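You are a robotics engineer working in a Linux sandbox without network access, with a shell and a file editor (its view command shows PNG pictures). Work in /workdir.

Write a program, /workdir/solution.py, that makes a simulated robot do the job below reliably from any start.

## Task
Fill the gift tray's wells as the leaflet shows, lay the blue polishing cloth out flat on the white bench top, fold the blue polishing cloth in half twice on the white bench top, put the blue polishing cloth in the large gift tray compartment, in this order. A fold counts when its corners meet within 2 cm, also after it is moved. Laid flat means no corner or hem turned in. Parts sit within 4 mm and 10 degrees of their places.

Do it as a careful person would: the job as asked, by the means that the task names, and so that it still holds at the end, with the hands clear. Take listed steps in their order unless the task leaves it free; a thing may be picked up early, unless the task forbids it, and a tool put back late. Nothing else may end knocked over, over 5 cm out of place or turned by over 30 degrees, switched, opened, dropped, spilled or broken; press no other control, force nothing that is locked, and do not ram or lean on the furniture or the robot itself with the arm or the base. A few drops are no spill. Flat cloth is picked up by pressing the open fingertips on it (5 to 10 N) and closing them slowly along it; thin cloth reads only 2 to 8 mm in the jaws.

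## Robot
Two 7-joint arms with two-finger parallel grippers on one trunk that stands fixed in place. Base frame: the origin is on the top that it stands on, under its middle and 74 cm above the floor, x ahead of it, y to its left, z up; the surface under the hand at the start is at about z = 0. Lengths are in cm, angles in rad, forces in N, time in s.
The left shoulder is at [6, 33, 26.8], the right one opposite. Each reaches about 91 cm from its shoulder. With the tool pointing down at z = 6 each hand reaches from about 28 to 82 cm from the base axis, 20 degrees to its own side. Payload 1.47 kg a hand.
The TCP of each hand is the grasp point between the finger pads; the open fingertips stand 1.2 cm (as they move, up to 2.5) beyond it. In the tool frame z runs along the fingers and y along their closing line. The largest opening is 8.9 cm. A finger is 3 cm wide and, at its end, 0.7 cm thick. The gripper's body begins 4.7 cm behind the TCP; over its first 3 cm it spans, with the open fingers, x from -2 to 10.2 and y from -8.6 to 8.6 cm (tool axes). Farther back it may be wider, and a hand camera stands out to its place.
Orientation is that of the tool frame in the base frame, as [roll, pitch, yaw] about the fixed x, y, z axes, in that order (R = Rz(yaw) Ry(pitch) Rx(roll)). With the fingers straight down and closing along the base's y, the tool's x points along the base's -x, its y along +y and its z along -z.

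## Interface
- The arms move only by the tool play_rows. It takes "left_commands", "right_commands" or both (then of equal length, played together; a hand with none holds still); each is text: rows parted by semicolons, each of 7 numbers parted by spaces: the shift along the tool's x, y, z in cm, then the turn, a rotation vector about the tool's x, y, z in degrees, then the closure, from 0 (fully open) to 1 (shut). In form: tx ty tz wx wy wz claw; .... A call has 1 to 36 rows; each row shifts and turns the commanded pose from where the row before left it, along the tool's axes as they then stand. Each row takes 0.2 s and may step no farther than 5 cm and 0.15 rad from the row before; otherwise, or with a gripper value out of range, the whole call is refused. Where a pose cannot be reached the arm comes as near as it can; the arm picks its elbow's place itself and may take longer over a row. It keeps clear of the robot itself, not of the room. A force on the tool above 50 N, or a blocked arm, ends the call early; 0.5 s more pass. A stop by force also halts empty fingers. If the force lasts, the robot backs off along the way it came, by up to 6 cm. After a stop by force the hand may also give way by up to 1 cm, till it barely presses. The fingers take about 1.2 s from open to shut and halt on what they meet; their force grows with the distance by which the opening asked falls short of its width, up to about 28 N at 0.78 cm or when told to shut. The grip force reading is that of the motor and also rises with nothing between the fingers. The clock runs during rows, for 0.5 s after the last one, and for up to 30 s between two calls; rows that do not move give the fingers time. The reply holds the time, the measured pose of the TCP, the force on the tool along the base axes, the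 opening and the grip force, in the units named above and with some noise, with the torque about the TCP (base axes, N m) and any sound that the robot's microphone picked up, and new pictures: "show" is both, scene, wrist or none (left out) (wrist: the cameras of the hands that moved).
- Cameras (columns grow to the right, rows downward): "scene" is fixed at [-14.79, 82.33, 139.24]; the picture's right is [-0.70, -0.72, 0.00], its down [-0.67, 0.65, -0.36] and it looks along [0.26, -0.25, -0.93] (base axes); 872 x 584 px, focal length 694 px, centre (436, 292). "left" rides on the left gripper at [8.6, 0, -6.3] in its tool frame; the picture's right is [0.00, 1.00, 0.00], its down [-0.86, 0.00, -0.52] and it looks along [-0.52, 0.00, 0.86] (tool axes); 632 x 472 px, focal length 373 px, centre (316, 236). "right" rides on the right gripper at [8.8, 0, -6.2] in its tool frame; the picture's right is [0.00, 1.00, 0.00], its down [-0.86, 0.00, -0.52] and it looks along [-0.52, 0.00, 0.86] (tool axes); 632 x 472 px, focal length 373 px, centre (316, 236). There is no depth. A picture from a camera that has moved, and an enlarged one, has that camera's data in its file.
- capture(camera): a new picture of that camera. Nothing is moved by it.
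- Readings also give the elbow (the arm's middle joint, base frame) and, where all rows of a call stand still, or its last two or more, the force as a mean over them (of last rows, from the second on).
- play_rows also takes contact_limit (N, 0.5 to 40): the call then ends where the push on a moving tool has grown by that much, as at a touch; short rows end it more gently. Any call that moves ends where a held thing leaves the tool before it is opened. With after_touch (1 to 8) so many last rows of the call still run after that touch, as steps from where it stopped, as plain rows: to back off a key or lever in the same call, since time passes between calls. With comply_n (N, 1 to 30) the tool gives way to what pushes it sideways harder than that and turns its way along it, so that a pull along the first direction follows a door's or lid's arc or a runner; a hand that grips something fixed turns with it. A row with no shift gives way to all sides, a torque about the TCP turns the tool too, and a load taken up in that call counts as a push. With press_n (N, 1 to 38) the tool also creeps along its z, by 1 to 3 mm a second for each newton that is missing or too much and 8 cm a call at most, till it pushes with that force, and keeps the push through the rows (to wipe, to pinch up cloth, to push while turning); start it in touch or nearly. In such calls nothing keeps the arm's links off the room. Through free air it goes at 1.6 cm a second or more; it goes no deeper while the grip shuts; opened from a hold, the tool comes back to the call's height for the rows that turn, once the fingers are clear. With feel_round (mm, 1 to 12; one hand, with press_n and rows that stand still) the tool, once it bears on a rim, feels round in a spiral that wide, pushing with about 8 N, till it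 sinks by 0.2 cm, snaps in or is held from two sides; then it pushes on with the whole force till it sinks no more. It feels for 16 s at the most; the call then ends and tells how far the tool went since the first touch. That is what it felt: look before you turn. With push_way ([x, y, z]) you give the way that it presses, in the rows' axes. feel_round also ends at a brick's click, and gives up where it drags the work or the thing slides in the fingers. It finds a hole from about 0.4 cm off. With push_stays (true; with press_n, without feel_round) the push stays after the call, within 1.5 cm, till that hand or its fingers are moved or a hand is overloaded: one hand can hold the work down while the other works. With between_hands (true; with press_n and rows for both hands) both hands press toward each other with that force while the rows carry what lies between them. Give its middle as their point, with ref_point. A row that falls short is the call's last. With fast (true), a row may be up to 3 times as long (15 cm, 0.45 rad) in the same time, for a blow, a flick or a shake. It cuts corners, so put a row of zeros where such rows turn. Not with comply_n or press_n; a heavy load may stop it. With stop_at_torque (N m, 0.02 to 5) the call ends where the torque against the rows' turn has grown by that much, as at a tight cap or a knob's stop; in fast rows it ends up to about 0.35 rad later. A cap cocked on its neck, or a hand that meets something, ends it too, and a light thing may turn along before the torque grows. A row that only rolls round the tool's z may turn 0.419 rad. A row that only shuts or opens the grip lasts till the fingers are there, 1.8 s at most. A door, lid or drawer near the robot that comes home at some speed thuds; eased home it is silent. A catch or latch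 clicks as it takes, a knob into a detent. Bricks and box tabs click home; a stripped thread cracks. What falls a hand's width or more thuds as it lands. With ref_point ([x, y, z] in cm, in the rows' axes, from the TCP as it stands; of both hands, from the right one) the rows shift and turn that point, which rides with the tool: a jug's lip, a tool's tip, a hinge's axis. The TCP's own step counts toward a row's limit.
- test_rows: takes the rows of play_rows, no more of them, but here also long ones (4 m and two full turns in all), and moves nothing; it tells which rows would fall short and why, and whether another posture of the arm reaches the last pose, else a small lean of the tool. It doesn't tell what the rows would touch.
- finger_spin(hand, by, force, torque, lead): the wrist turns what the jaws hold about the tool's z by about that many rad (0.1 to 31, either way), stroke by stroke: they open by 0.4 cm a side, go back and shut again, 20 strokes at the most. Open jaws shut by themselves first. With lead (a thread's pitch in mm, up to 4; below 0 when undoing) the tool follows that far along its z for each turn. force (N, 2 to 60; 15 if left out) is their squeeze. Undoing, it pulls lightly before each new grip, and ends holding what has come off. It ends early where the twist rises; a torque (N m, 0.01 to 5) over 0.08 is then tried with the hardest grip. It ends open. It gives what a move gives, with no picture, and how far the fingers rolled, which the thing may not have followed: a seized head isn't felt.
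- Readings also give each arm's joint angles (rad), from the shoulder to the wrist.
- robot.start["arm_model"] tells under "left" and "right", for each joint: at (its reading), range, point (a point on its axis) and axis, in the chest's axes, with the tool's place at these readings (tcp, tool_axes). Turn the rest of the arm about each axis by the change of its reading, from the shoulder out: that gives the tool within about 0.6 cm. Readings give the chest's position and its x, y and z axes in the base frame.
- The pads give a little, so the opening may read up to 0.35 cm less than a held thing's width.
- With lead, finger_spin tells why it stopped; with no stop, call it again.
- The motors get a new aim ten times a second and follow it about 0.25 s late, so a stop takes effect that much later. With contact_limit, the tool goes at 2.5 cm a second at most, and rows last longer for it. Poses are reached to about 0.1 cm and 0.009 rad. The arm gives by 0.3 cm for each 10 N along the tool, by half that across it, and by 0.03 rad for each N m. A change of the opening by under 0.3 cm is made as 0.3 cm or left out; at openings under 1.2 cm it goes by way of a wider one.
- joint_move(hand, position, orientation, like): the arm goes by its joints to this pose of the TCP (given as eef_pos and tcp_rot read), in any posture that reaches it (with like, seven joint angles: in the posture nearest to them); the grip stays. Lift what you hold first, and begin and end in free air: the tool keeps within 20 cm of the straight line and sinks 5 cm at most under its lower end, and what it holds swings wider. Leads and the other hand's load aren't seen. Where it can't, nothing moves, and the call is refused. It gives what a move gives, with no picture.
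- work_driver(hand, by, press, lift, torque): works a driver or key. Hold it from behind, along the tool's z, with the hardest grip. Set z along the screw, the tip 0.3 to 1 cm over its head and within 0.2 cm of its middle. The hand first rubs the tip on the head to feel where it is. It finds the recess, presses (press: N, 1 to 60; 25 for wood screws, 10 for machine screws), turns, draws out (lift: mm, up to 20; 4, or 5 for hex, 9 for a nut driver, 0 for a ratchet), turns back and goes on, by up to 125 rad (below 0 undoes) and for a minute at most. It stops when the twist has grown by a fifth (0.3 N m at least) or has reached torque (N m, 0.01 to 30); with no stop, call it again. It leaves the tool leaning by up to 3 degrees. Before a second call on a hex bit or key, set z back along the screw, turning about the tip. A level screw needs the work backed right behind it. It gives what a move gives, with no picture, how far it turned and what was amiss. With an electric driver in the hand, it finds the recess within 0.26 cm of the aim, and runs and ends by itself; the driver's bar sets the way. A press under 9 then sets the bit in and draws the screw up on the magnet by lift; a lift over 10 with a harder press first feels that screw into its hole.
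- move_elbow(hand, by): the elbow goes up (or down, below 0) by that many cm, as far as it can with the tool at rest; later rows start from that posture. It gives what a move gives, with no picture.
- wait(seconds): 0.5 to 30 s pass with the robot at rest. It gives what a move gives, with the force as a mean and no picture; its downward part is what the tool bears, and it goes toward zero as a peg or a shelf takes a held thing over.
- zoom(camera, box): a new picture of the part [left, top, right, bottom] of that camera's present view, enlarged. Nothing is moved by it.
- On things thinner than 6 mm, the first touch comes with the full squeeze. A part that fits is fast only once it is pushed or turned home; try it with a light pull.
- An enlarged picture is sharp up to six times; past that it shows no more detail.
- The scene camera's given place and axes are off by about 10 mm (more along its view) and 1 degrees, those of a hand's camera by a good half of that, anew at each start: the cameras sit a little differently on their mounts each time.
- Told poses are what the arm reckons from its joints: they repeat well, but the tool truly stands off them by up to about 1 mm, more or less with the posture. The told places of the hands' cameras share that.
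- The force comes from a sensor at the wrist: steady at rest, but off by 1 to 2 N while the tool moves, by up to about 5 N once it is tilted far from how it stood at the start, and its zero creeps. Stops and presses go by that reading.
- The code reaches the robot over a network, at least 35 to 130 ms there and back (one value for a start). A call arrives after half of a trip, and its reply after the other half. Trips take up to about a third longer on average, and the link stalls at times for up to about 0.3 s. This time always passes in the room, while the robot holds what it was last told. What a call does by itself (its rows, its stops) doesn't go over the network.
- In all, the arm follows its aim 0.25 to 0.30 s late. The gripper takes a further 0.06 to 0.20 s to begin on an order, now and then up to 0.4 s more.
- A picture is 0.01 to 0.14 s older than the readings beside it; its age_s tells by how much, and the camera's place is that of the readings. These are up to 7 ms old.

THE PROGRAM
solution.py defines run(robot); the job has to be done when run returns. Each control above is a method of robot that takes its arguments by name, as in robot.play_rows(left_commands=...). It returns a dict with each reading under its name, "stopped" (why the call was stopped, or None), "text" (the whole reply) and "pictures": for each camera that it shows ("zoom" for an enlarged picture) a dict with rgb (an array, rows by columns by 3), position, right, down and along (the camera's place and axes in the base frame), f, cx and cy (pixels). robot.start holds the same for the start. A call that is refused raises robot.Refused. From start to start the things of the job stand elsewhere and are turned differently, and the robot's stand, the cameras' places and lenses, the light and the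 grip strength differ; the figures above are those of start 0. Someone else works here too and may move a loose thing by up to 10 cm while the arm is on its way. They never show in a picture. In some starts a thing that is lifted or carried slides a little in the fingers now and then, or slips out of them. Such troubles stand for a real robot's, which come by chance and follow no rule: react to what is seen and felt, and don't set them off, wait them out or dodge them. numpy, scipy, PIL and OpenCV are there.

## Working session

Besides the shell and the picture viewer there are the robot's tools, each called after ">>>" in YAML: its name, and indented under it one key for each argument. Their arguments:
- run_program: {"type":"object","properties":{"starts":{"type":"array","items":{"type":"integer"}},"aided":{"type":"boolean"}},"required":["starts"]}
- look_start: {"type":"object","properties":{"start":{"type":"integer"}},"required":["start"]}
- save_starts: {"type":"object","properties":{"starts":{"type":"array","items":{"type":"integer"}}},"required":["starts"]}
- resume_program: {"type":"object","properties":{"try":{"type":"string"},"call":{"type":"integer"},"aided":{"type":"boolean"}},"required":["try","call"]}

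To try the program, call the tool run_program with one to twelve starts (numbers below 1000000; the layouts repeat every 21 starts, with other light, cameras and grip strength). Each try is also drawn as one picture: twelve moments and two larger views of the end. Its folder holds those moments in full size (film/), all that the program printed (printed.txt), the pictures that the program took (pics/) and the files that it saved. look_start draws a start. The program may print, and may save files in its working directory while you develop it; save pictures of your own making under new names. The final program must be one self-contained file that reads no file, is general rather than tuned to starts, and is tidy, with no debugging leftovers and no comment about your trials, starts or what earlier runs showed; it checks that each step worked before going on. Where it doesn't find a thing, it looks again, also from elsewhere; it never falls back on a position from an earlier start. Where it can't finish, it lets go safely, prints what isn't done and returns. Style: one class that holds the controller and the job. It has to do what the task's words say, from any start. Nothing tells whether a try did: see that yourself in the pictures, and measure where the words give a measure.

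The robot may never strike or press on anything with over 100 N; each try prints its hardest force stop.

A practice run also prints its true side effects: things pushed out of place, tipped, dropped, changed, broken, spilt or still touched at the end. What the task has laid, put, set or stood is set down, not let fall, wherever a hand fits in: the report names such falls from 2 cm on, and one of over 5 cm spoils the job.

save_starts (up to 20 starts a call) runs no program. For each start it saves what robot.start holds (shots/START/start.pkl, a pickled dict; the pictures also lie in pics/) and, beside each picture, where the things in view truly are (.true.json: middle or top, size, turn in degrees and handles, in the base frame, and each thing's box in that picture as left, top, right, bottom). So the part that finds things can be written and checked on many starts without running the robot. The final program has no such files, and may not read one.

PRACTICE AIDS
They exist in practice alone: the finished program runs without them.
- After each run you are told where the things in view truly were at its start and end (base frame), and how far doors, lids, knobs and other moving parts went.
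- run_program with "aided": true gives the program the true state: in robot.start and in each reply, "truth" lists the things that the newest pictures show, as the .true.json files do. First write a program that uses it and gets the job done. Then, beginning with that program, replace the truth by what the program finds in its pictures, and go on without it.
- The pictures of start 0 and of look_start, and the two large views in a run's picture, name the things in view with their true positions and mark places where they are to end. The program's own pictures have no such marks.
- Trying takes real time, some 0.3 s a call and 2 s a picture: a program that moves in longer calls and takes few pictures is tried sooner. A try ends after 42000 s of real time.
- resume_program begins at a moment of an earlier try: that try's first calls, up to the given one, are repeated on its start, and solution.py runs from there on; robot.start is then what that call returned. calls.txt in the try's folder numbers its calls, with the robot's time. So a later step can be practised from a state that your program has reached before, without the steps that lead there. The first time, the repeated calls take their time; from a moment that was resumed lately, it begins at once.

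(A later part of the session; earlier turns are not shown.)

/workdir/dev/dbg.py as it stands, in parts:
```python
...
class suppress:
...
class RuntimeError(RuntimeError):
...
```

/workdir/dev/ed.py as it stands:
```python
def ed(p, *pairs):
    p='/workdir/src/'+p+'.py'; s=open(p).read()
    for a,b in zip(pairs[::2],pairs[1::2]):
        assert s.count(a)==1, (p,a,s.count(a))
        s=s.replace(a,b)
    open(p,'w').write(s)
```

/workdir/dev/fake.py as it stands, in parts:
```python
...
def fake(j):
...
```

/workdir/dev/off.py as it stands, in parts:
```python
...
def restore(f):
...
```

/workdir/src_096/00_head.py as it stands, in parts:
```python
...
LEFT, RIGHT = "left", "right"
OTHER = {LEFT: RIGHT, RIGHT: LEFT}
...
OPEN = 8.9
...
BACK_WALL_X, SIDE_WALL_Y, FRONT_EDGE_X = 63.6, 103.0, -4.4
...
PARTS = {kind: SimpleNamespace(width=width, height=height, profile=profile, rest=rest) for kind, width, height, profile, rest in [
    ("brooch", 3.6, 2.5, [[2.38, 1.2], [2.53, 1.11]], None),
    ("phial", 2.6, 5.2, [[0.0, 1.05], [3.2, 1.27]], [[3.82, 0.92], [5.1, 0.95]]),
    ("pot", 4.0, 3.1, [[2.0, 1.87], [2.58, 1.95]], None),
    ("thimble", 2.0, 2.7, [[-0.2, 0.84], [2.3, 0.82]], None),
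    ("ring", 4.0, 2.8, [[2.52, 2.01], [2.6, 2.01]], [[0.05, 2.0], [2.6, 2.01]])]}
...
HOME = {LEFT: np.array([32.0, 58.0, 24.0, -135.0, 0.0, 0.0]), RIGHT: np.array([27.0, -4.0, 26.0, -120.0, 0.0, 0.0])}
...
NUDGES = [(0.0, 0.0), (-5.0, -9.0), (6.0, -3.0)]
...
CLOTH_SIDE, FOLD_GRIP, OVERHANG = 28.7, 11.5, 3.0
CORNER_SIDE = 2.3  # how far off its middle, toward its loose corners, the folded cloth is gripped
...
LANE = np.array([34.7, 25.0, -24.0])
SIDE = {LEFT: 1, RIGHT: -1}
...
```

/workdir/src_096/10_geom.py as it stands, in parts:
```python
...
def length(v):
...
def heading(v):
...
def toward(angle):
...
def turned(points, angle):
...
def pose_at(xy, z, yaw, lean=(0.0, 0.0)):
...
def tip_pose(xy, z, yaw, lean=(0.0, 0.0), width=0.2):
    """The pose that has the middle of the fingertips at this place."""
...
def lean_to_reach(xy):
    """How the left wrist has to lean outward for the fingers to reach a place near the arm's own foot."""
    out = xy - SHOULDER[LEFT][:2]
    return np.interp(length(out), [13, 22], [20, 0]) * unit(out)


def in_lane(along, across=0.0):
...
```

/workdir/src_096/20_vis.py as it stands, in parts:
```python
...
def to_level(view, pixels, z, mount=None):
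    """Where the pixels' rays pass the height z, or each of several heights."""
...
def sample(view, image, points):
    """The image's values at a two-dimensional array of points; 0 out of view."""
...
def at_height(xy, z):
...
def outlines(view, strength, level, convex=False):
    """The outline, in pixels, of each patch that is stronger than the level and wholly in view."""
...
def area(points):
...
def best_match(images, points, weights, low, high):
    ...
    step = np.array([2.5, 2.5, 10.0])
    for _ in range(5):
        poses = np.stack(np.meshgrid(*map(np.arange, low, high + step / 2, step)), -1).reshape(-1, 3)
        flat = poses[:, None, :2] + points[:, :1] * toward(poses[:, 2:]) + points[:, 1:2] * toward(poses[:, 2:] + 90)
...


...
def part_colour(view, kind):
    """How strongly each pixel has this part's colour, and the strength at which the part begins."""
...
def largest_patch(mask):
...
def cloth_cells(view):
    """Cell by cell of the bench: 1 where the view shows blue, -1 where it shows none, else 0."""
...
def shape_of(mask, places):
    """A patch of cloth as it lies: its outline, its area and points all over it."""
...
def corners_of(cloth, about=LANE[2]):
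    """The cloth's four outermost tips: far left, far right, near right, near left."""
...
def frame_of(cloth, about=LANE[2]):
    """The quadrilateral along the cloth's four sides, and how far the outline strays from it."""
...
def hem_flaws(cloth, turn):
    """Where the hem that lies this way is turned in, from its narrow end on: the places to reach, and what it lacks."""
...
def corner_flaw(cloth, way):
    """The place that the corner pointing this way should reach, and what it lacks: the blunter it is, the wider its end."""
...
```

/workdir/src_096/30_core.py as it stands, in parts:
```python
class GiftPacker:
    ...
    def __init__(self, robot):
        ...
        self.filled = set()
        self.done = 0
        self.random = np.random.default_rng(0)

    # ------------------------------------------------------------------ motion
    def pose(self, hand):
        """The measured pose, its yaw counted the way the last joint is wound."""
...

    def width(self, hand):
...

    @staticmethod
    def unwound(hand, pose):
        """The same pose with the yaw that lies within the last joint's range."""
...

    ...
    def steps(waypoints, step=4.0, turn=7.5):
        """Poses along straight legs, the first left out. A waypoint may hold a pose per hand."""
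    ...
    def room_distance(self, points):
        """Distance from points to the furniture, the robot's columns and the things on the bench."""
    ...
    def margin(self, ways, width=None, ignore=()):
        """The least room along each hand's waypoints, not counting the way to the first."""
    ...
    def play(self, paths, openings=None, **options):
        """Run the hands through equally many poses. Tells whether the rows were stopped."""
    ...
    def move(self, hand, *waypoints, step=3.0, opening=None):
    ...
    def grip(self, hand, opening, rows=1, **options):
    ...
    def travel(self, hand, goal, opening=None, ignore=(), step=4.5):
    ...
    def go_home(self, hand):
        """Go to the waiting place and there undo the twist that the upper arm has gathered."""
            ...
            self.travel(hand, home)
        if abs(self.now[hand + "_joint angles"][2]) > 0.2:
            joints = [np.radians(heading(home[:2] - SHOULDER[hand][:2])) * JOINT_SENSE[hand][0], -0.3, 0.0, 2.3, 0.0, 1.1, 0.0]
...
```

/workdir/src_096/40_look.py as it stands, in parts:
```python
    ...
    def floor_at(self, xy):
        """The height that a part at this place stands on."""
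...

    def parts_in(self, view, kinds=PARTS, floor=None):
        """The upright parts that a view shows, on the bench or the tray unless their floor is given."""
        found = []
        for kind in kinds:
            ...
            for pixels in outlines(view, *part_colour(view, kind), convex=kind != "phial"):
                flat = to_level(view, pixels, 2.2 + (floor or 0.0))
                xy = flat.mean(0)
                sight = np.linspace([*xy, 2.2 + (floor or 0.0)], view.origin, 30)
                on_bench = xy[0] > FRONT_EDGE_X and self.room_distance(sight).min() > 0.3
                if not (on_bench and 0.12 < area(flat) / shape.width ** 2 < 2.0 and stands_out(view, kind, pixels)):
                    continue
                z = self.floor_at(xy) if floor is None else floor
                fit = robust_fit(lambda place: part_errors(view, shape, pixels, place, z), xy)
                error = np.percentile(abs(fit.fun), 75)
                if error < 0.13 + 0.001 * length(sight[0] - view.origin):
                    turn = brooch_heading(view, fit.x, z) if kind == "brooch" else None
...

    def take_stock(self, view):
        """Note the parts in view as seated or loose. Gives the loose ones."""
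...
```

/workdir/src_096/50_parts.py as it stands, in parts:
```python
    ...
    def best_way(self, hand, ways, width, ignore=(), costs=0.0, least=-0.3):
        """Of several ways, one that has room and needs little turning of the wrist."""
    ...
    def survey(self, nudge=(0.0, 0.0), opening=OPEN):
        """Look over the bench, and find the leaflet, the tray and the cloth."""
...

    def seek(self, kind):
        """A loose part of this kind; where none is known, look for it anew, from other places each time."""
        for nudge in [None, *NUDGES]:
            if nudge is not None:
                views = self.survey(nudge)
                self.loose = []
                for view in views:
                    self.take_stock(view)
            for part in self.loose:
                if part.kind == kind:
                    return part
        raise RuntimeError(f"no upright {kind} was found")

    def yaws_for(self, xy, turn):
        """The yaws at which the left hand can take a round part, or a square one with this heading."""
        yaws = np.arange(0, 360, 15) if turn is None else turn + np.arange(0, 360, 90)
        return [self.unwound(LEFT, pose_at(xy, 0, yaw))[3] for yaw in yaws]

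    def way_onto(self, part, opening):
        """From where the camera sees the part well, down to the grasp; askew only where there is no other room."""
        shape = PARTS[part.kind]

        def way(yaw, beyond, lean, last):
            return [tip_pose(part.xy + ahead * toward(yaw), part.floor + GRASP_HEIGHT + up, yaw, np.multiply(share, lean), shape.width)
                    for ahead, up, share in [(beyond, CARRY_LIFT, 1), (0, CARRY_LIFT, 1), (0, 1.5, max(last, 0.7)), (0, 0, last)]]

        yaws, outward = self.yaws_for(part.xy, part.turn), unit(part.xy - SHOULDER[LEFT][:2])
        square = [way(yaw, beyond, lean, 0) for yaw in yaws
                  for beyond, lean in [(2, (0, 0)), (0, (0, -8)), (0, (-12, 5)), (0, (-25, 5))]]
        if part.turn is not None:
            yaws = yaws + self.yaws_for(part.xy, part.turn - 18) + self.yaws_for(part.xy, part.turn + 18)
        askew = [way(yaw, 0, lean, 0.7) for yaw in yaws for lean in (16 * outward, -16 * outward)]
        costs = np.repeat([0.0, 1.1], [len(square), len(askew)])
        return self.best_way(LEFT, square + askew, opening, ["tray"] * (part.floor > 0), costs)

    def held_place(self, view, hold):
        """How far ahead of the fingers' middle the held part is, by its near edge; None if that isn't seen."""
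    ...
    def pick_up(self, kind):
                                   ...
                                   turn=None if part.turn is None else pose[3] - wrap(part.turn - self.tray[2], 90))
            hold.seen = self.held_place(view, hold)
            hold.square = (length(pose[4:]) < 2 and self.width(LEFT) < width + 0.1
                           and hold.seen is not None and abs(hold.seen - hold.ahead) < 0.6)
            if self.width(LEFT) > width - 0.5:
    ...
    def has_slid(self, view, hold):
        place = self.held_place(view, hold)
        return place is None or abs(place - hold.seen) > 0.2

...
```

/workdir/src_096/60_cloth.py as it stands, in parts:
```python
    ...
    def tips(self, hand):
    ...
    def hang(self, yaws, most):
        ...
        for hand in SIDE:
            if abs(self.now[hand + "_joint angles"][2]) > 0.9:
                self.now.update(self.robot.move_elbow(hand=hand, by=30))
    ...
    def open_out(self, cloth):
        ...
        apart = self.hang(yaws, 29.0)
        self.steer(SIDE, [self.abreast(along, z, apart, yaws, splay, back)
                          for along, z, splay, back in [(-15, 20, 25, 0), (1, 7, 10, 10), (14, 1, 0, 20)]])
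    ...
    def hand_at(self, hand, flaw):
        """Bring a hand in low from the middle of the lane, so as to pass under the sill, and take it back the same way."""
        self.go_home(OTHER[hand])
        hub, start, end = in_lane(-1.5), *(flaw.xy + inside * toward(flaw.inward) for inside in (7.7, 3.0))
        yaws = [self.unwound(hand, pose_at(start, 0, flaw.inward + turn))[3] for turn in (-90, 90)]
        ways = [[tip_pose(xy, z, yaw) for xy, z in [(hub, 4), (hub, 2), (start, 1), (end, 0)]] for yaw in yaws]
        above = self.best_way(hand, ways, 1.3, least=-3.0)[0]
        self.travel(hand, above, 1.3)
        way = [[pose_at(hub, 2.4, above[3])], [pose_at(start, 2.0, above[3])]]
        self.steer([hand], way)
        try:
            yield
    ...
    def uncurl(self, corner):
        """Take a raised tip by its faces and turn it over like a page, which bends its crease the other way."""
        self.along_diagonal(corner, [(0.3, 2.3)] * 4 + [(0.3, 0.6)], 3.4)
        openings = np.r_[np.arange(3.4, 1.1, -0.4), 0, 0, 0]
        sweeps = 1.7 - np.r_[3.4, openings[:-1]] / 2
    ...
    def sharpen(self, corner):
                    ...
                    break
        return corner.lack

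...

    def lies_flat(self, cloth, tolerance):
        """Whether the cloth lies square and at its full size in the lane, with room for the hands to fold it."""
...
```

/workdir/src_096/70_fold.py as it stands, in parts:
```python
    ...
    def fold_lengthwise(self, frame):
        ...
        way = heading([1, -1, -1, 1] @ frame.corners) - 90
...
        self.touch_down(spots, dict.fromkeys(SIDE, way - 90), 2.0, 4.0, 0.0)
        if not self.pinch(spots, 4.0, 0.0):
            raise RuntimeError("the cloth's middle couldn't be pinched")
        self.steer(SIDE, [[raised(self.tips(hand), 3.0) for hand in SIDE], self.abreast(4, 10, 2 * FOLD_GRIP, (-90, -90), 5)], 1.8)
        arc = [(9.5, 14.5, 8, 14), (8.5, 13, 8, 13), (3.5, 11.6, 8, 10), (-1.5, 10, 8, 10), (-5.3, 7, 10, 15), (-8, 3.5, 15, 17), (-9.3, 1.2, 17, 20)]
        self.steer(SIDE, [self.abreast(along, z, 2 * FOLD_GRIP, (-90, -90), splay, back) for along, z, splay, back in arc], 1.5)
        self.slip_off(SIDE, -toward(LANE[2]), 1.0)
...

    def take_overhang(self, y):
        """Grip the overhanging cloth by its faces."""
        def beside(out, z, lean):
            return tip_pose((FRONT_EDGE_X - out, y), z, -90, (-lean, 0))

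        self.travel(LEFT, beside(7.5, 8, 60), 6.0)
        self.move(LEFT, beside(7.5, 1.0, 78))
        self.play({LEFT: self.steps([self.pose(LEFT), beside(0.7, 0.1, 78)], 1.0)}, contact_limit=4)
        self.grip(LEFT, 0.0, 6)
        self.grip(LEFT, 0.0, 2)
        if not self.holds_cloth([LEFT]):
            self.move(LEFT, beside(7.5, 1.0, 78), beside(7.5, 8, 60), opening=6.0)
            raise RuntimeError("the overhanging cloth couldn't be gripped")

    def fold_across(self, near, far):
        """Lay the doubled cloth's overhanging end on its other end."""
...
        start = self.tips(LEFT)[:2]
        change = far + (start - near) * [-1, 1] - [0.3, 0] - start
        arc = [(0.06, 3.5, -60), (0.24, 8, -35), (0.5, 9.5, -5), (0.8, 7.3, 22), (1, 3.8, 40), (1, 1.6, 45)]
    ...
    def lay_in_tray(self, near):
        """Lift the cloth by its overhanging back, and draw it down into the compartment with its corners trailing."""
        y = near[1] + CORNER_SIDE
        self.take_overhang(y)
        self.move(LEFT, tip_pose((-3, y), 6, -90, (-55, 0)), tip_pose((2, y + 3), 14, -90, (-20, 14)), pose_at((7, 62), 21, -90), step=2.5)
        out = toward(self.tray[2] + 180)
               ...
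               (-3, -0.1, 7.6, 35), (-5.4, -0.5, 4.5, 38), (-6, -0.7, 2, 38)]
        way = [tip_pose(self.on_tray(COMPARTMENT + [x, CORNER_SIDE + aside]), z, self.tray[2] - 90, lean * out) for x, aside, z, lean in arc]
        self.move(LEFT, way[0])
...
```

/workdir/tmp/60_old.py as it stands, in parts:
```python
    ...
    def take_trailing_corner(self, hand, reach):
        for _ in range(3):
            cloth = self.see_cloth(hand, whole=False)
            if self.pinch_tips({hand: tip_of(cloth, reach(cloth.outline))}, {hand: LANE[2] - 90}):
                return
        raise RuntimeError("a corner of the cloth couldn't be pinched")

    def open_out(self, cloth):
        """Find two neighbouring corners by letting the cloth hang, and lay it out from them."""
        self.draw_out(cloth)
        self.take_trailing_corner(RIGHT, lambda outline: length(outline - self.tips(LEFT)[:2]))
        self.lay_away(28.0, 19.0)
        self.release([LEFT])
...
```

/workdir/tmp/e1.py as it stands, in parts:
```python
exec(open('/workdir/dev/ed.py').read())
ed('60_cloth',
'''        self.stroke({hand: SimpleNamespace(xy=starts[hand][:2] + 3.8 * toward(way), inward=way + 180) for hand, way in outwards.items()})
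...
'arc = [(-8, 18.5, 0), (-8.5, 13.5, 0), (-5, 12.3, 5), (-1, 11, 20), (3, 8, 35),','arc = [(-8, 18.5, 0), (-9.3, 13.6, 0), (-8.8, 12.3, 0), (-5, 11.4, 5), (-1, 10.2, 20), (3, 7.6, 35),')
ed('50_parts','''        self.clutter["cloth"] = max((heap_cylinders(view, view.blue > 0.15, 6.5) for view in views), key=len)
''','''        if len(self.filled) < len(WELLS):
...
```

View /workdir/tmp/a.png

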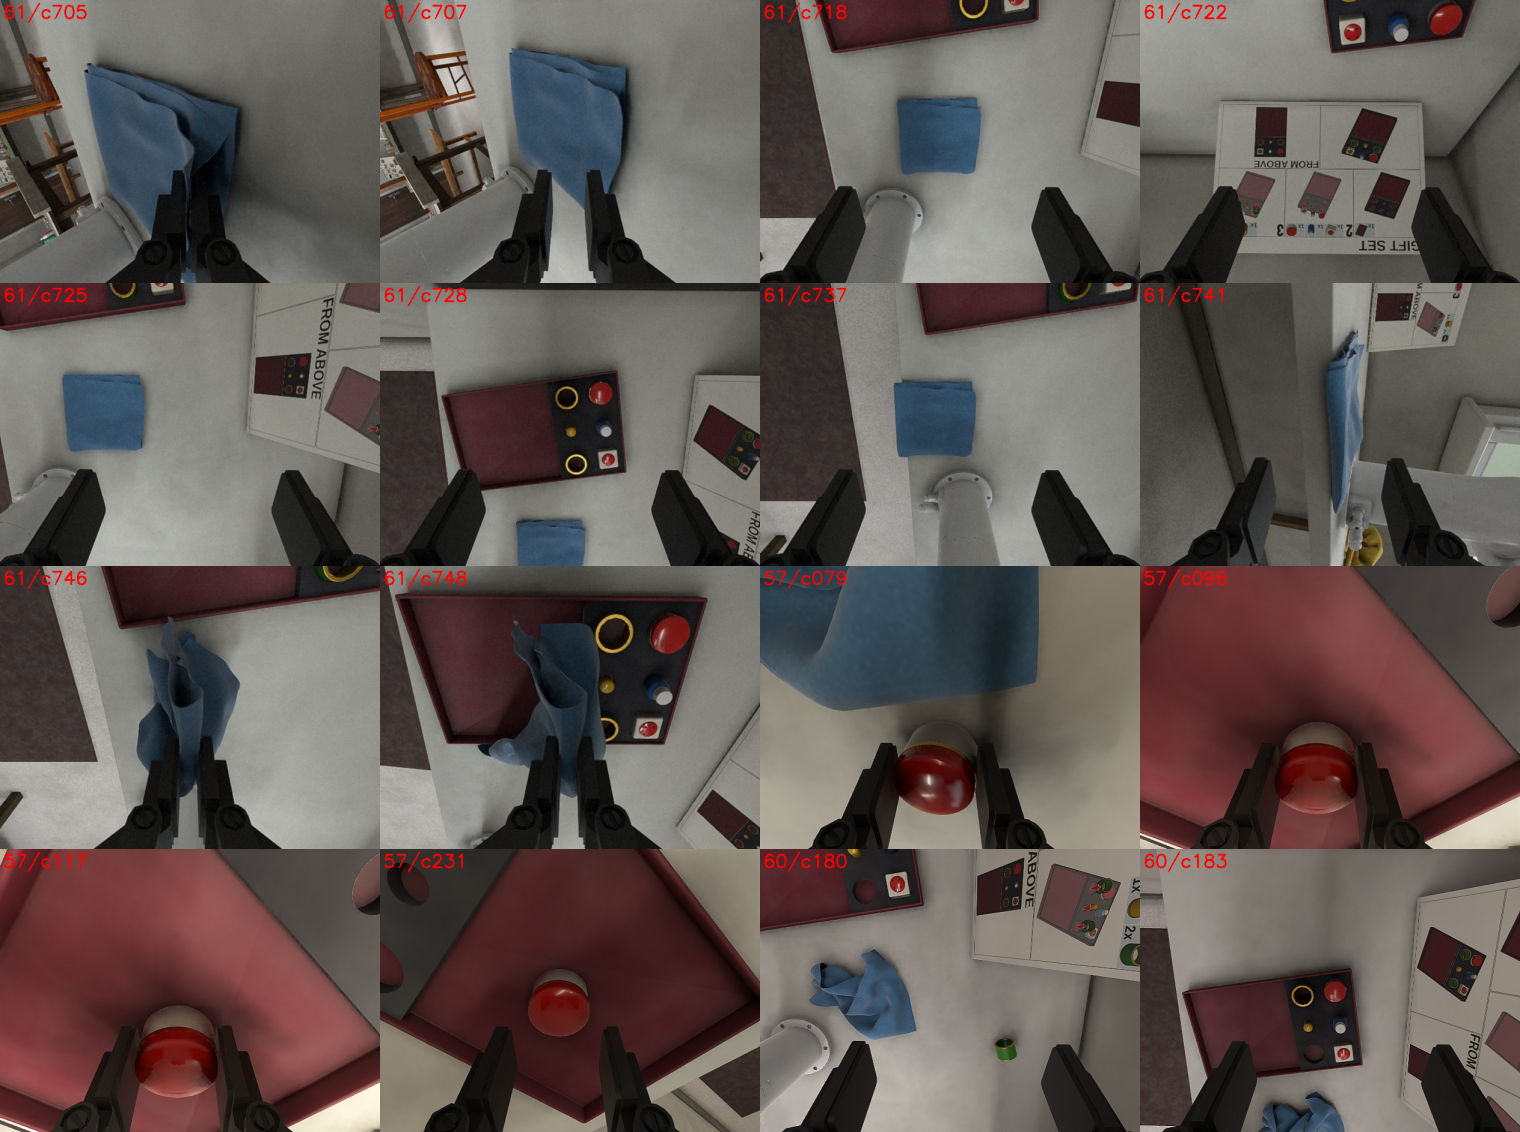

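```bash
cd /workdir; cat > tmp/g2.py <<'E'
exec(open('/workdir/dev/off.py').read())
import re
for s,c in [(52,609),(52,1014),(52,1127),(56,532),(56,660),(61,522),(51,342),(52,698),(59,315),(59,442),(61,440),(55,1093)]:
    t=open(f'/workdir/runs/096_start{s}/log.txt').read().split(f'\n#{c} ')[0]
    n=int(re.findall(r'#(\d+) cap',t)[-1]); j,v=restore(f'/workdir/runs/096_start{s}/c{n:03d}.pkl')
    cells,pl=cloth_cells(v); cl=shape_of(largest_patch(cells>0),pl); f=frame_of(cl)
    p=tip_pose(f.middle+turned([0,11.5],f.heading),0.2,f.heading-90)
    print(s,c,'mid %.1f skew %.1f stray %.1f room %.1f'%(length(f.middle-LANE[:2]),f.skew,f.stray,j.margin({LEFT:[p,p]},4.0)),f.middle,{t:[round(float(x.lack),1) for x in hem_flaws(cl,t)] for t in (0,90,180,270) if hem_flaws(cl,t)})
for c in (96,100,117,121):
    j,v=restore(f'/workdir/runs/096_start57/c{c:03d}.pkl'); hold=SimpleNamespace(kind='pot',drop=4.14-.45); pose=j.pose(LEFT)
    z,r=PARTS['pot'].profile[0]; ahead=np.arange(-1,1,0.1); strip = pose[:2] + turned(np.dstack(np.meshgrid(ahead - r, np.linspace(-0.2, 0.2, 9))), pose[3]); col,l=part_colour(v,'pot')
    print(c,j.held_place(v,hold),np.round(sample(v,col/l,at_height(strip,pose[2]-hold.drop+z)).mean(0),1))
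    if c==100: print(pose); cv2.imwrite('/workdir/tmp/a.png',v.rgb[150:,150:480,::-1])
E
python3 tmp/g2.py
```

```text
52 609 mid 6.8 skew 0.4 stray 1.3 room -0.4 [41.52 24.93] {}
52 1014 mid 1.4 skew 1.3 stray 3.8 room 1.3 [35.7  25.99] {180: [1.3, 2.8], 270: [2.5]}
52 1127 mid 2.8 skew 0.2 stray 2.4 room -1.0 [36.65 27.03] {180: [1.6]}
56 532 mid 2.6 skew 1.7 stray 2.0 room -0.8 [36.75 26.61] {}
56 660 mid 2.5 skew 1.1 stray 1.3 room -0.9 [36.65 26.63] {}
61 522 mid 1.8 skew 2.2 stray 0.8 room 0.7 [36.41 25.59] {}
51 342 mid 0.5 skew 0.7 stray 1.9 room 4.5 [34.21 24.85] {0: [1.1, 1.4], 180: [1.4, 1.1, 2.7]}
52 698 mid 0.6 skew 0.3 stray 2.1 room 2.8 [34.47 25.57] {0: [1.2, 1.7, 1.8, 1.6, 1.3], 180: [1.2, 1.7, 1.8, 1.6, 1.3]}
59 315 mid 0.7 skew 2.3 stray 1.5 room 4.5 [34.12 25.34] {180: [2.0, 2.5]}
59 442 mid 0.4 skew 2.0 stray 1.1 room 4.3 [34.54 24.6 ] {180: [1.3, 2.2]}
61 440 mid 0.6 skew 0.4 stray 1.7 room 4.1 [34.3  24.61] {0: [1.7], 180: [1.1, 1.1, 1.7]}
55 1093 mid 1.9 skew 1.4 stray 1.5 room 3.8 [36.36 24.1 ] {}
96 -0.24999999999999933 [0.2 0.2 0.2 0.2 0.2 0.2 0.2 0.3 1.4 1.1 2.6 3.1 3.1 3.1 3.  2.5 2.1 2.  2.  2. ]
100 0.010000000000000897 [-0.1 -0.1 -0.1 -0.1 -0.1 -0.1 -0.1 -0.1 -0.1 -1.   0.4  2.3  2.2  2.   1.9  1.9  1.9  2.   2.   1.6]
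[  27.06   79.23    8.35 -225.15   -0.1     0.23]
117 -0.18999999999999928 [0.3 0.2 0.2 0.2 0.2 0.2 0.2 0.2 0.7 1.4 2.6 3.  3.1 3.1 3.1 2.8 2.2 2.  1.9 2. ]
121 0.05000000000000093 [-0.1 -0.1 -0.1 -0.1 -0.1 -0.1 -0.1 -0.1 -0.  -0.9 -0.5  2.1  2.3  2.2  2.   1.9  1.9  1.9  2.   1.6]
```

View /workdir/tmp/a.png

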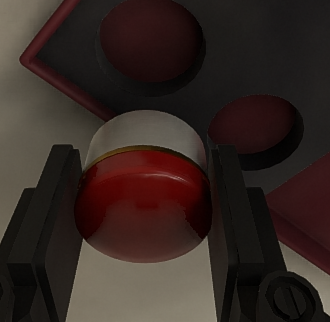

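```bash
cd /workdir; cat > tmp/e2.py <<'E'
exec(open('/workdir/dev/ed.py').read())
def between(p,a,b,new):
    p='/workdir/src/'+p+'.py'; s=open(p).read(); i=s.index(a); k=s.index(b,i) if b else len(s); open(p,'w').write(s[:i]+new+s[k:])
ed('10_geom','[13, 22], [20, 0]','[13, 24], [28, 0]')
ed('30_core','        self.done = 0\n','        self.done = 0\n        self.tolerances = iter(FLAT_TOLERANCES)\n')
ed('00_head','SPREAD_ROUNDS, CLOTH_TRIES = 14, 4\n','FLAT_TOLERANCES = np.linspace(0.65, 1.15, 14)  # what a flat corner may lack, in each round of spreading\nCLOTH_TRIES = 4\n')
between('60_cloth','        hub, start, end = in_lane','        try:\n            yield','''        hub, start, end = in_lane(-1.5), *(flaw.xy + inside * toward(flaw.inward) for inside in (7.7, 3.0))
        stops = [(xy, z, lean_to_reach(xy) * (hand == LEFT)) for xy, z in [(hub, 4), (hub, 2), (start, 1), (end, 0)]]
        yaws = [self.unwound(hand, pose_at(start, 0, flaw.inward + turn))[3] for turn in (-90, 90)]
        above = self.best_way(hand, [[tip_pose(xy, z, yaw, lean) for xy, z, lean in stops] for yaw in yaws], 1.3)[0]
        self.travel(hand, above, 1.3)
        way = [[pose_at(hub, 2.4, above[3])], [pose_at(start, 2.0, above[3], stops[2][2])]]
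        self.steer([hand], way)
''')
ed('60_cloth','''        self.go_home(OTHER[hand])
''','''        self.go_home(OTHER[hand])
        if self.twist(hand) > 0.7:
            self.go_home(hand)
''','abs(self.now[hand + "_joint angles"][2]) > 0.9','self.twist(hand) > 0.9',
'''        self.along_diagonal(corner, [(0.3, 2.3)] * 4 + [(0.3, 0.6)], 3.4)
''','''        depth = np.interp(corner.lack, [1.1, 2.0], [0.3, 1.6])
        self.along_diagonal(corner, [(depth, 2.3)] * 4 + [(depth, 0.6)], 3.4)
''')
ed('30_core','abs(self.now[hand + "_joint angles"][2]) > 0.2','self.twist(hand) > 0.2',
'''    @staticmethod
    def unwound''','''    def twist(self, hand):
        """How far the upper arm is twisted, in rad."""
        return abs(self.now[hand + "_joint angles"][2])

    @staticmethod
    def unwound''')
between('60_cloth','            for _ in range(5):\n                before = corner.lack','        return corner.lack','''            for _ in range(3):
                before = corner.lack
                if corner.lack > (1.35 if corner.height > 0.75 else 0.85):
                    self.stroke_out(LEFT, corner)
                    corner = self.see_corner(corner)
                if 0.45 < corner.lack < 2.2 and corner.height > (0.75 if corner.lack > 0.75 else 1.25):
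                    self.uncurl(corner)
                    corner = self.see_corner(corner)
                if corner.lack > before - 0.15:
                    break
''')
between('60_cloth','    def lies_flat',None,'''    def fold_reach(self, frame):
        """How far from the flat cloth's middle the left hand has room to pinch it for the fold; None if it has none."""
        for reach in FOLD_GRIP - np.array([0.0, 0.7, 1.4]):
            pinch = tip_pose(frame.middle + turned([0, reach], frame.heading), 0.2, frame.heading - 90)
            if self.margin({LEFT: [pinch, pinch]}, 4.0) > 0.2:
                return reach
        return None

    def lies_flat(self, cloth, tolerance):
        """Whether the cloth lies square and at its full size in the lane, with room for the hands to fold it."""
        frame = frame_of(cloth)
        lack = max([frame.stray - 1.0, *(flaw.lack for turn in (0, 90, 180, 270) for flaw in hem_flaws(cloth, turn))])
        in_place = length(frame.middle - LANE[:2]) < 5.0 and self.fold_reach(frame) is not None
        return in_place and lack < tolerance + 0.6 and frame.skew < 2.2

    def finish_off(self, cloth, tolerance):
        """Put right the hems and corners of the opened cloth. Tells whether it then lies flat."""
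        cloth = self.smooth_hems(cloth)
        left, right = corners_of(cloth)[:2]
        corners = [corner_flaw(cloth, heading(left.xy - right.xy) + turn) for turn in (-45, -135, 45, 135)]
        if max([self.sharpen(corner) for corner in corners[:2]]) > tolerance + 0.15:
            return False
        return self.lies_flat(self.see_cloth(), tolerance) and all(self.lies_low(corner, tolerance) for corner in corners[2:])

    def spread_cloth(self):
        """Work the cloth until it lies flat in the lane, and give its frame."""
        layings = 0
        for tolerance in self.tolerances:
            self.stand_back()
            cloth = self.see_cloth()
            if cloth.area > 0.8 * CLOTH_SIDE ** 2:
                flat = self.finish_off(cloth, tolerance)
                self.stand_back()
                cloth = self.see_cloth()
                if flat and self.lies_flat(cloth, tolerance):
                    return frame_of(cloth)
            corners = corners_of(cloth)
            opened = cloth.area > 0.49 * CLOTH_SIDE ** 2 and length(corners[2].xy - corners[3].xy) > 18
            layings = layings + 1 if opened and layings < (9 if cloth.area > 0.9 * CLOTH_SIDE ** 2 else 3) else 0
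            try:
                (self.lay_again if layings else self.open_out)(cloth)
            except RuntimeError:
                layings *= 3
        raise RuntimeError("the cloth couldn't be laid flat")
''')
ed('70_fold','''        spots = {hand: SimpleNamespace(xy=frame.middle + turned([0, FOLD_GRIP * side], way), inward=way) for hand, side in SIDE.items()}
''','''        reaches = {LEFT: self.fold_reach(frame), RIGHT: -FOLD_GRIP}
        apart = reaches[LEFT] - reaches[RIGHT]
        spots = {hand: SimpleNamespace(xy=frame.middle + turned([0, reach], way), inward=way) for hand, reach in reaches.items()}
''','self.abreast(4, 10, 2 * FOLD_GRIP,','self.abreast(4, 10, apart,','self.abreast(along, z, 2 * FOLD_GRIP,','self.abreast(along, z, apart,',
'''        y = near[1] + CORNER_SIDE
        self.take_overhang(y)
''','''        y = self.take_overhang(near[1] + CORNER_SIDE)[1]
''','[x, CORNER_SIDE + aside]','[x, y - near[1] + aside]',
'''        self.take_overhang(near[1] + CORNER_SIDE)
        start = self.tips(LEFT)[:2]
''','''        start = self.take_overhang(near[1] + CORNER_SIDE)
''')
between('70_fold','    def take_overhang','    def fold_across','''    def take_overhang(self, y):
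        """Grip the overhanging cloth by its faces, flat enough to clamp all its layers. Gives the place of the grip."""
        def beside(out, aside, z, lean):
            return tip_pose((FRONT_EDGE_X - out, y + aside), z, -90, (-lean, 0))

        self.travel(LEFT, beside(7.5, 0, 8, 60), 6.0)
        for aside, z in [(0, 0.1), (-1.2, -0.6), (0.8, 0.7), (-2.3, 0.1), (-0.5, -0.9)]:
            self.move(LEFT, beside(7.5, aside, 1.0, 78))
            self.play({LEFT: self.steps([self.pose(LEFT), beside(0.7, aside, z, 78)], 1.0)}, contact_limit=4)
            self.grip(LEFT, 0.0, 6)
            self.grip(LEFT, 0.0, 2)
            if self.holds_cloth([LEFT]) and self.width(LEFT) < 0.6:
                return self.tips(LEFT)[:2]
            self.grip(LEFT, 6.0)
        self.move(LEFT, beside(7.5, 0, 1.0, 78), beside(7.5, 0, 8, 60))
        raise RuntimeError("the overhanging cloth couldn't be gripped")

''')
ed('50_parts','''            hold.seen = self.held_place(view, hold)
''','''            hold.seen = self.held_place(view, hold)
            hold.leeway = 0.38 if part.floor > 0 else 0.2  # gold mirrors the tray's lining, which shifts the edge seen
''','abs(place - hold.seen) > 0.2','abs(place - hold.seen) > hold.leeway')
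between('50_parts','    def seek','    def yaws_for','''    def seek(self, kind):
        """A loose part of this kind; where none is known, look for it anew, from other places each time."""
        fallen = []
        for nudge in [None, *NUDGES, *NUDGES]:
            if fallen:
                self.topple_ring(fallen[0])
            if nudge is not None:
                views = self.survey(nudge)
                self.loose = []
                for view in views:
                    self.take_stock(view)
                fallen = [xy for view in views if kind == "ring" for xy in self.green_spots(view)]
            for part in self.loose:
                if part.kind == kind:
                    return part
        raise RuntimeError(f"no upright {kind} was found")

    def topple_ring(self, xy):
        """Lay flat a ring that has fallen onto its rim: feel which way its faces point, then push its top over."""
        for turn in range(0, 180, 30):
            ways = [[tip_pose(xy + by * toward(push), z, yaw, width=OPEN) for by, z in [(0, 6), (0, 2.2), (0, 3), (6.7, 3), (6.7, 6)]]
                    for yaw in self.yaws_for(xy, turn)[::2] for push in (turn - 90, turn + 90)]
            with suppress(RuntimeError):
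                way = self.best_way(LEFT, ways, OPEN, costs=np.array([length(way[-1][:2] - HOME[LEFT][:2]) / 30 for way in ways]))
                self.travel(LEFT, way[0], OPEN)
                self.lower(LEFT, way[1][2], 3, 0.5)
                self.grip(LEFT, 2.0, 5)
                by_faces = 2.4 < self.width(LEFT) < 3.85
                self.grip(LEFT, OPEN)
                self.move(LEFT, *(way[2:] if by_faces else way[:1]), step=0.6)
                if by_faces:
                    return

''')
ed('40_look','''                sight = np.linspace([*xy, 2.2 + (floor or 0.0)], view.origin, 30)
                on_bench = xy[0] > FRONT_EDGE_X and self.room_distance(sight).min() > 0.3
                if not (on_bench and''','''                if not (self.in_sight(view, xy) and''',
'to_level(view, pixels, 2.2 + (floor or 0.0))','to_level(view, pixels, 2.2)','self.floor_at(xy) if floor is None else floor','self.floor_at(xy)',
'length(sight[0] - view.origin)','length([*xy, 2.2] - view.origin)',
'''    def parts_in(self, view, kinds=PARTS, floor=None):
        """The upright parts that a view shows, on the bench or the tray unless their floor is given."""
''','''    def in_sight(self, view, xy):
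        """Whether this is a place on the bench that neither the leaflet nor the room hides from the view."""
        return xy[0] > FRONT_EDGE_X and self.room_distance(np.linspace([*xy, 2.2], view.origin, 30)).min() > 0.3

    def green_spots(self, view):
        """The places on the bare bench at which a view shows a ring's green band."""
        bands = [to_level(view, pixels, 2.5) for pixels in outlines(view, np.minimum(-view.red, view.yellow), 0.12, convex=True)]
        spots = [band.mean(0) for band in bands if 4 < area(band) < 25]
        return [xy for xy in spots if self.in_sight(view, xy) and self.floor_at(xy) == 0]

    def parts_in(self, view, kinds):
        """The upright parts of these kinds that a view shows, on the bench or the tray."""
''')
E
python3 tmp/e2.py; cat > tmp/f9.py <<'E'
exec(open('tmp/f5.py').read().split('for xy,inw')[0])
for xy,inw in [((17.3,19.2),19),((14.6,18.6),17),((14,20),15),((16,16.5),21),((13.5,17),21),((20,20),21),((24,43),-69)]:
    c=SimpleNamespace(xy=np.array(xy),inward=inw,lack=0.3)
    def f():
        with j.hand_at(LEFT,c):
            for d in (3.3,0.7): j.along_diagonal(c,[(d,2.3)]*2,7.5)
    T(xy,f)
T('stow',lambda:j.lay_in_tray([-7,50]))
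for f in sorted(glob.glob('runs/096_start60/c*.pkl'))[-9:]+sorted(glob.glob('runs/062_start4/c*.pkl'))[-3:]:
    j,v=restore(f); print(f[-12:],j.green_spots(v),end='')
j,v=restore('runs/096_start60/c183.pkl'); fake(j); print(); T('topple',lambda:j.topple_ring(np.array([48.6,33.9])))
E
python3 tmp/f9.py | tail -10 | cut -c1-600; grep -h -A1 'CORNER 135' runs/096*/log.txt >/dev/null; grep -h -B3 'RAISE no room.*lies_low' runs/096*/log.txt | grep CLOTH | python3 -c "
import sys,json
print([min(json.loads(l[6:].split(' open')[0]))[:2] for l in sys.stdin])"
```

```text
(17.3, 19.2) 1.3  ['1.3 [  21   20    4 -251    9   -8]', '1.4 [  18   19    4 -251   10  -11]']
(14.6, 18.6) 1.5  ['1.5 [  18   19    4 -253   10  -12]', '1.5 [  16   18    4 -253   10  -15]']
(14, 20) 1.6  ['1.7 [  18   20    4 -255   13  -14]', '1.9 [  15   20    4 -255   12  -18]']
(16, 16.5) 1.2  ['1.2 [  19   17    4 -249    6   -7]', '1.2 [  17   16    4 -249    6  -10]']
(13.5, 17) 1.4  ['1.4 [  17   18    4 -249    9  -12]', '1.4 [  14   17    4 -249    7  -14]']
(20, 20) 0.9  ['1.0 [  23   21    4 -249    7   -5]', '1.2 [  21   20    4 -249    9   -8]']
(24, 43) 1.3  ['1.4 [  25   40    4 -159    9    3]', '1.5 [  24   42    4 -159    8    4]']
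stow -1.9  []
t60/c159.pkl [array([48.4 , 33.12])]t60/c162.pkl [array([48.52, 33.4 ]), array([47.88, 35.63])]t60/c165.pkl []t60/c168.pkl [array([48.19, 33.34])]t60/c171.pkl [array([48.41, 33.52])]t60/c174.pkl []t60/c177.pkl [array([49.68, 32.66])]t60/c180.pkl [array([48.57, 33.48])]t60/c183.pkl []rt4/c173.pkl [array([35.52, 49.65])]rt4/c176.pkl [array([36.67, 49.32])]rt4/c179.pkl [array([35.49, 49.29])]
topple 7.3  []
[[14.6, 18.6], [18.1, 20.1], [15.0, 17.4], [17.2, 19.5], [14.8, 18.4], [15.8, 17.1], [15.2, 18.1], [17.5, 21.1], [19.3, 20.2], [19.7, 20.7], [15.1, 18.1], [17.5, 19.8], [17.5, 17.7], [15.6, 19.8], [15.0, 17.1], [19.1, 20.9], [19.2, 21.1], [14.3, 16.6]]
```

```bash
cd /workdir; ls; wc -l src/*.py; cat mk.sh; cat dev/dbg.py | head -120
```

```text
__pycache__
dev
l.sh
mk.sh
montage.py
pics
runs
s.sh
shots
solution.py
src
src_077
src_078
src_091
src_094
src_096
start0
tab.py
tmp
v.sh
   74 src/00_head.py
  126 src/10_geom.py
  267 src/20_vis.py
  201 src/30_core.py
   95 src/40_look.py
  234 src/50_parts.py
  349 src/60_cloth.py
  114 src/70_fold.py
   43 src/80_job.py
 1503 total
cat src/[0-8]*.py dev/dbg.py "$@" > solution.py; python3 -m py_compile solution.py


import pickle as _pk, time as _tm, sys as _sys, traceback as _tb
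np.set_printoptions(precision=2, suppress=True, linewidth=200)
_log = open('log.txt', 'w')
def LOG(*a): print(*a, file=_log, flush=True)
class Spy:
    def __init__(s, robot):
        s.r = robot; s.start = robot.start; s.Refused = robot.Refused; s.n = 0; s.st = dict(robot.start); s.truth = robot.start.get('truth'); s.t0 = _tm.time(); s.job = None
    def __getattr__(s, name):
        f = getattr(s.r, name)
        def call(**k):
            who = '>'.join(x.name for x in _tb.extract_stack()[-7:-1] if x.name not in ('g', 'play', 'follow', 'run', '<module>', 'main', '_run_module_as_main', '_run_code', '<lambda>', '<listcomp>'))
            if _tm.time()-s.t0 > CAP: raise TimeoutError('cap')
            r = f(**k); s.n += 1
            s.truth = r.get('truth', s.truth)
            if name in ('capture', 'zoom'):
                pic = list(r['pictures'].values())[0]
                _pk.dump({**{a: b for a, b in pic.items() if a != 'rgb'}, 'cam': k['camera'], 'truth': s.truth, 'who': who, 'job': {a: b for a, b in vars(s.job).items() if a not in ('robot', 'now')} if s.job else None,
                          'png': cv2.imencode('.png', pic['rgb'])[1], 'st': {a: b for a, b in s.st.items() if a not in ('pictures', 'truth')}}, open(f'c{s.n:03d}.pkl', 'wb'))
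                LOG(f'#{s.n} cap {k["camera"]} {who}')
                if 'see_cloth' in who: s.cloth()
            else:
                s.st.update(r)
                hands = [h for h in ('left', 'right') if h+'_commands' in k or k.get('hand') == h]
                for h in hands:
                    LOG(f"#{s.n} [{_tm.time()-s.t0:.0f}s t={s.st['t']:.0f}] {who} {h[0]} {pose_of(s.st[h+'_eef_pos'], Rotation.from_euler('xyz', s.st[h+'_tcp_rot']).as_matrix())} z={s.st[h+'_eef_pos'][2]} F={np.array(s.st[h+'_contact_force'])} M={np.array(s.st[h+'_moment'])*100} w={s.st[h+"_width"]},g={s.st[h+'_grip_force']} q3,7={s.st[h+'_joint angles'][2]:.1f},{s.st[h+'_joint angles'][6]:.1f}")
                for h in hands if s.job else []:
                    a = sweep(h, s.st[h+'_joint angles'], [pose_of(s.st[h+'_eef_pos'], Rotation.from_euler('xyz', s.st[h+'_tcp_rot']).as_matrix())], 1, [])
                    d = (box_distance(a.centres, *SILL)-a.radii).min()
                    if d < 0.35: LOG('    !! NEAR SILL %.2f' % d, h, who[-30:])
                for l in r['text'].split('\n'):
                    if not l.startswith(('t:', 'left_', 'right_', 'chest', 'head pan', 'stops so', 'hardest', 'truth')) and ('joints allow' not in l or 'out of reach' in l) and 'push on the' not in l and 'as much as was asked' not in l: LOG('    !!', l.replace("out of reach, approached as far as the arm can", "OOR")[:250])
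            return r
        return call
    def things(s, name): return [t for t in s.truth or [] if name in t['name']]
    def cloth(s):
        for t in s.things('polishing cloth'): LOG('CLOTH', t['own_corners'], 'open', t['lies_open'], 'top', t['top_z']); return np.array(t['own_corners'])
def begin(robot):
    spy = Spy(robot); j = GiftPacker(spy); spy.job = j
    for h in SHOULDER:
        if robot.start[h+'_grip_force'] > 5: j.opening[h] = 0.0
    j.clutter['shirt'] = [(20, -8, 11, 11)]
    return spy, j
def trace(*names):
    def wrapm(name):
        f = getattr(GiftPacker, name)
        def g(*a, **k):
            r = f(*a, **k)
            def fmt(v):
                if isinstance(v, SimpleNamespace): return '{'+' '.join(f'{a}={fmt(b)}' for a, b in vars(v).items() if np.size(b) < 13)+'}'
                if isinstance(v, (list, tuple)): return '['+' '.join(map(fmt, v))+']'
                return f'{v:.2f}' if isinstance(v, (float, np.floating)) else str(v).replace('\n', '')
            LOG('   =', name, fmt(r), a[0].tray if name in ('track_tray', 'calibrate') else '')
            return r
        setattr(GiftPacker, name, g)
    for n in names: wrapm(n)
def guarded(f):
    def run(robot):
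        try: f(robot)
        except Exception as e: LOG('FAIL', _tb.format_exc()); print('FAIL', repr(e))
    return run
def snap(*names):
    def wrapm(name):
        f = getattr(GiftPacker, name)
        def g(j, hands, *a, **k):
            r = f(j, hands, *a, **k)
            for h in hands: j.robot.capture(camera=h)
            return r
        setattr(GiftPacker, name, g)
    for n in names: wrapm(n)
def watch(*names):
    play = GiftPacker.play
    def g(j, paths, *a, **k):
        r = play(j, paths, *a, **k); st = [x.name for x in _tb.extract_stack()]
        if any(all(p in st for p in n.split('>')) for n in names) and 'travel' not in st and 'touch_down' not in st:
            for h in paths: j.robot.capture(camera=h)
            j.robot.cloth()
        return r
    g.__code__ = g.__code__.replace(co_name='g'); GiftPacker.play = g
_fo = frame_of
def frame_of(cloth, *a):
    f = _fo(cloth, *a)
    if hasattr(cloth, 'told'): return f
    cloth.told = 1; LOG('FRAME area %.2f' % (cloth.area/28.7**2), 'mid', f.middle, 'h %.0f' % f.heading, 'sides', f.sides, 'skew %.1f stray %.1f' % (f.skew, f.stray), 'blunt', length(cloth.outline-f.corners[:,None]).min(1)); return f
class suppress:
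    def __init__(s, *e): s.e = e
    def __enter__(s): pass
    def __exit__(s, t, e, tb):
        if t and issubclass(t, s.e): return True
def short(j, f):
    C = j.robot.cloth(); out = []
    for c in f.corners:
        i = length(C[:,:2]-c).argmin(); out.append('c%d %.1f z%.1f' % (i, (c-C[i,:2]) @ unit(c-f.middle), C[i,2]))
    LOG('SHORT', ' | '.join(out))
class RuntimeError(RuntimeError):
    def __init__(s, *a): super().__init__(*a); LOG('    !! RAISE', *a, '>'.join(x.name for x in _tb.extract_stack()[-6:-1] if x.name != 'g'))
_sm = GiftPacker.stroke_out
def _smooth(j, h, flaw): LOG('SMOOTH %d %.1f' % (round(wrap(flaw.inward+180-LANE[2])/45)*45, flaw.lack)); _sm(j, h, flaw)
GiftPacker.stroke_out = _smooth
_sc = GiftPacker.see_corner
def _seec(j, c):
    r = _sc(j, c); C = j.robot.cloth(); t = ''
    if C is not None: i = length(C[:,:2]-r.xy).argmin(); d = turned(C[i,:2]-r.xy, -r.inward); t = 'c%d in %.1f lat %.1f z %.1f' % (i, *d, C[i,2])
    LOG('CORNER %d lack %.2f h %.1f' % (round(wrap(c.inward+180-LANE[2])/45)*45, r.lack, r.height), t); return r
GiftPacker.see_corner = _seec
_uc = GiftPacker.uncurl
def _unc(j, c): LOG('UNCURL'); _uc(j, c)
GiftPacker.uncurl = _unc
_ft = find_tray
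def find_tray(v): r = _ft(v); LOG('TRAY', r); return r
CAP = 4000
```

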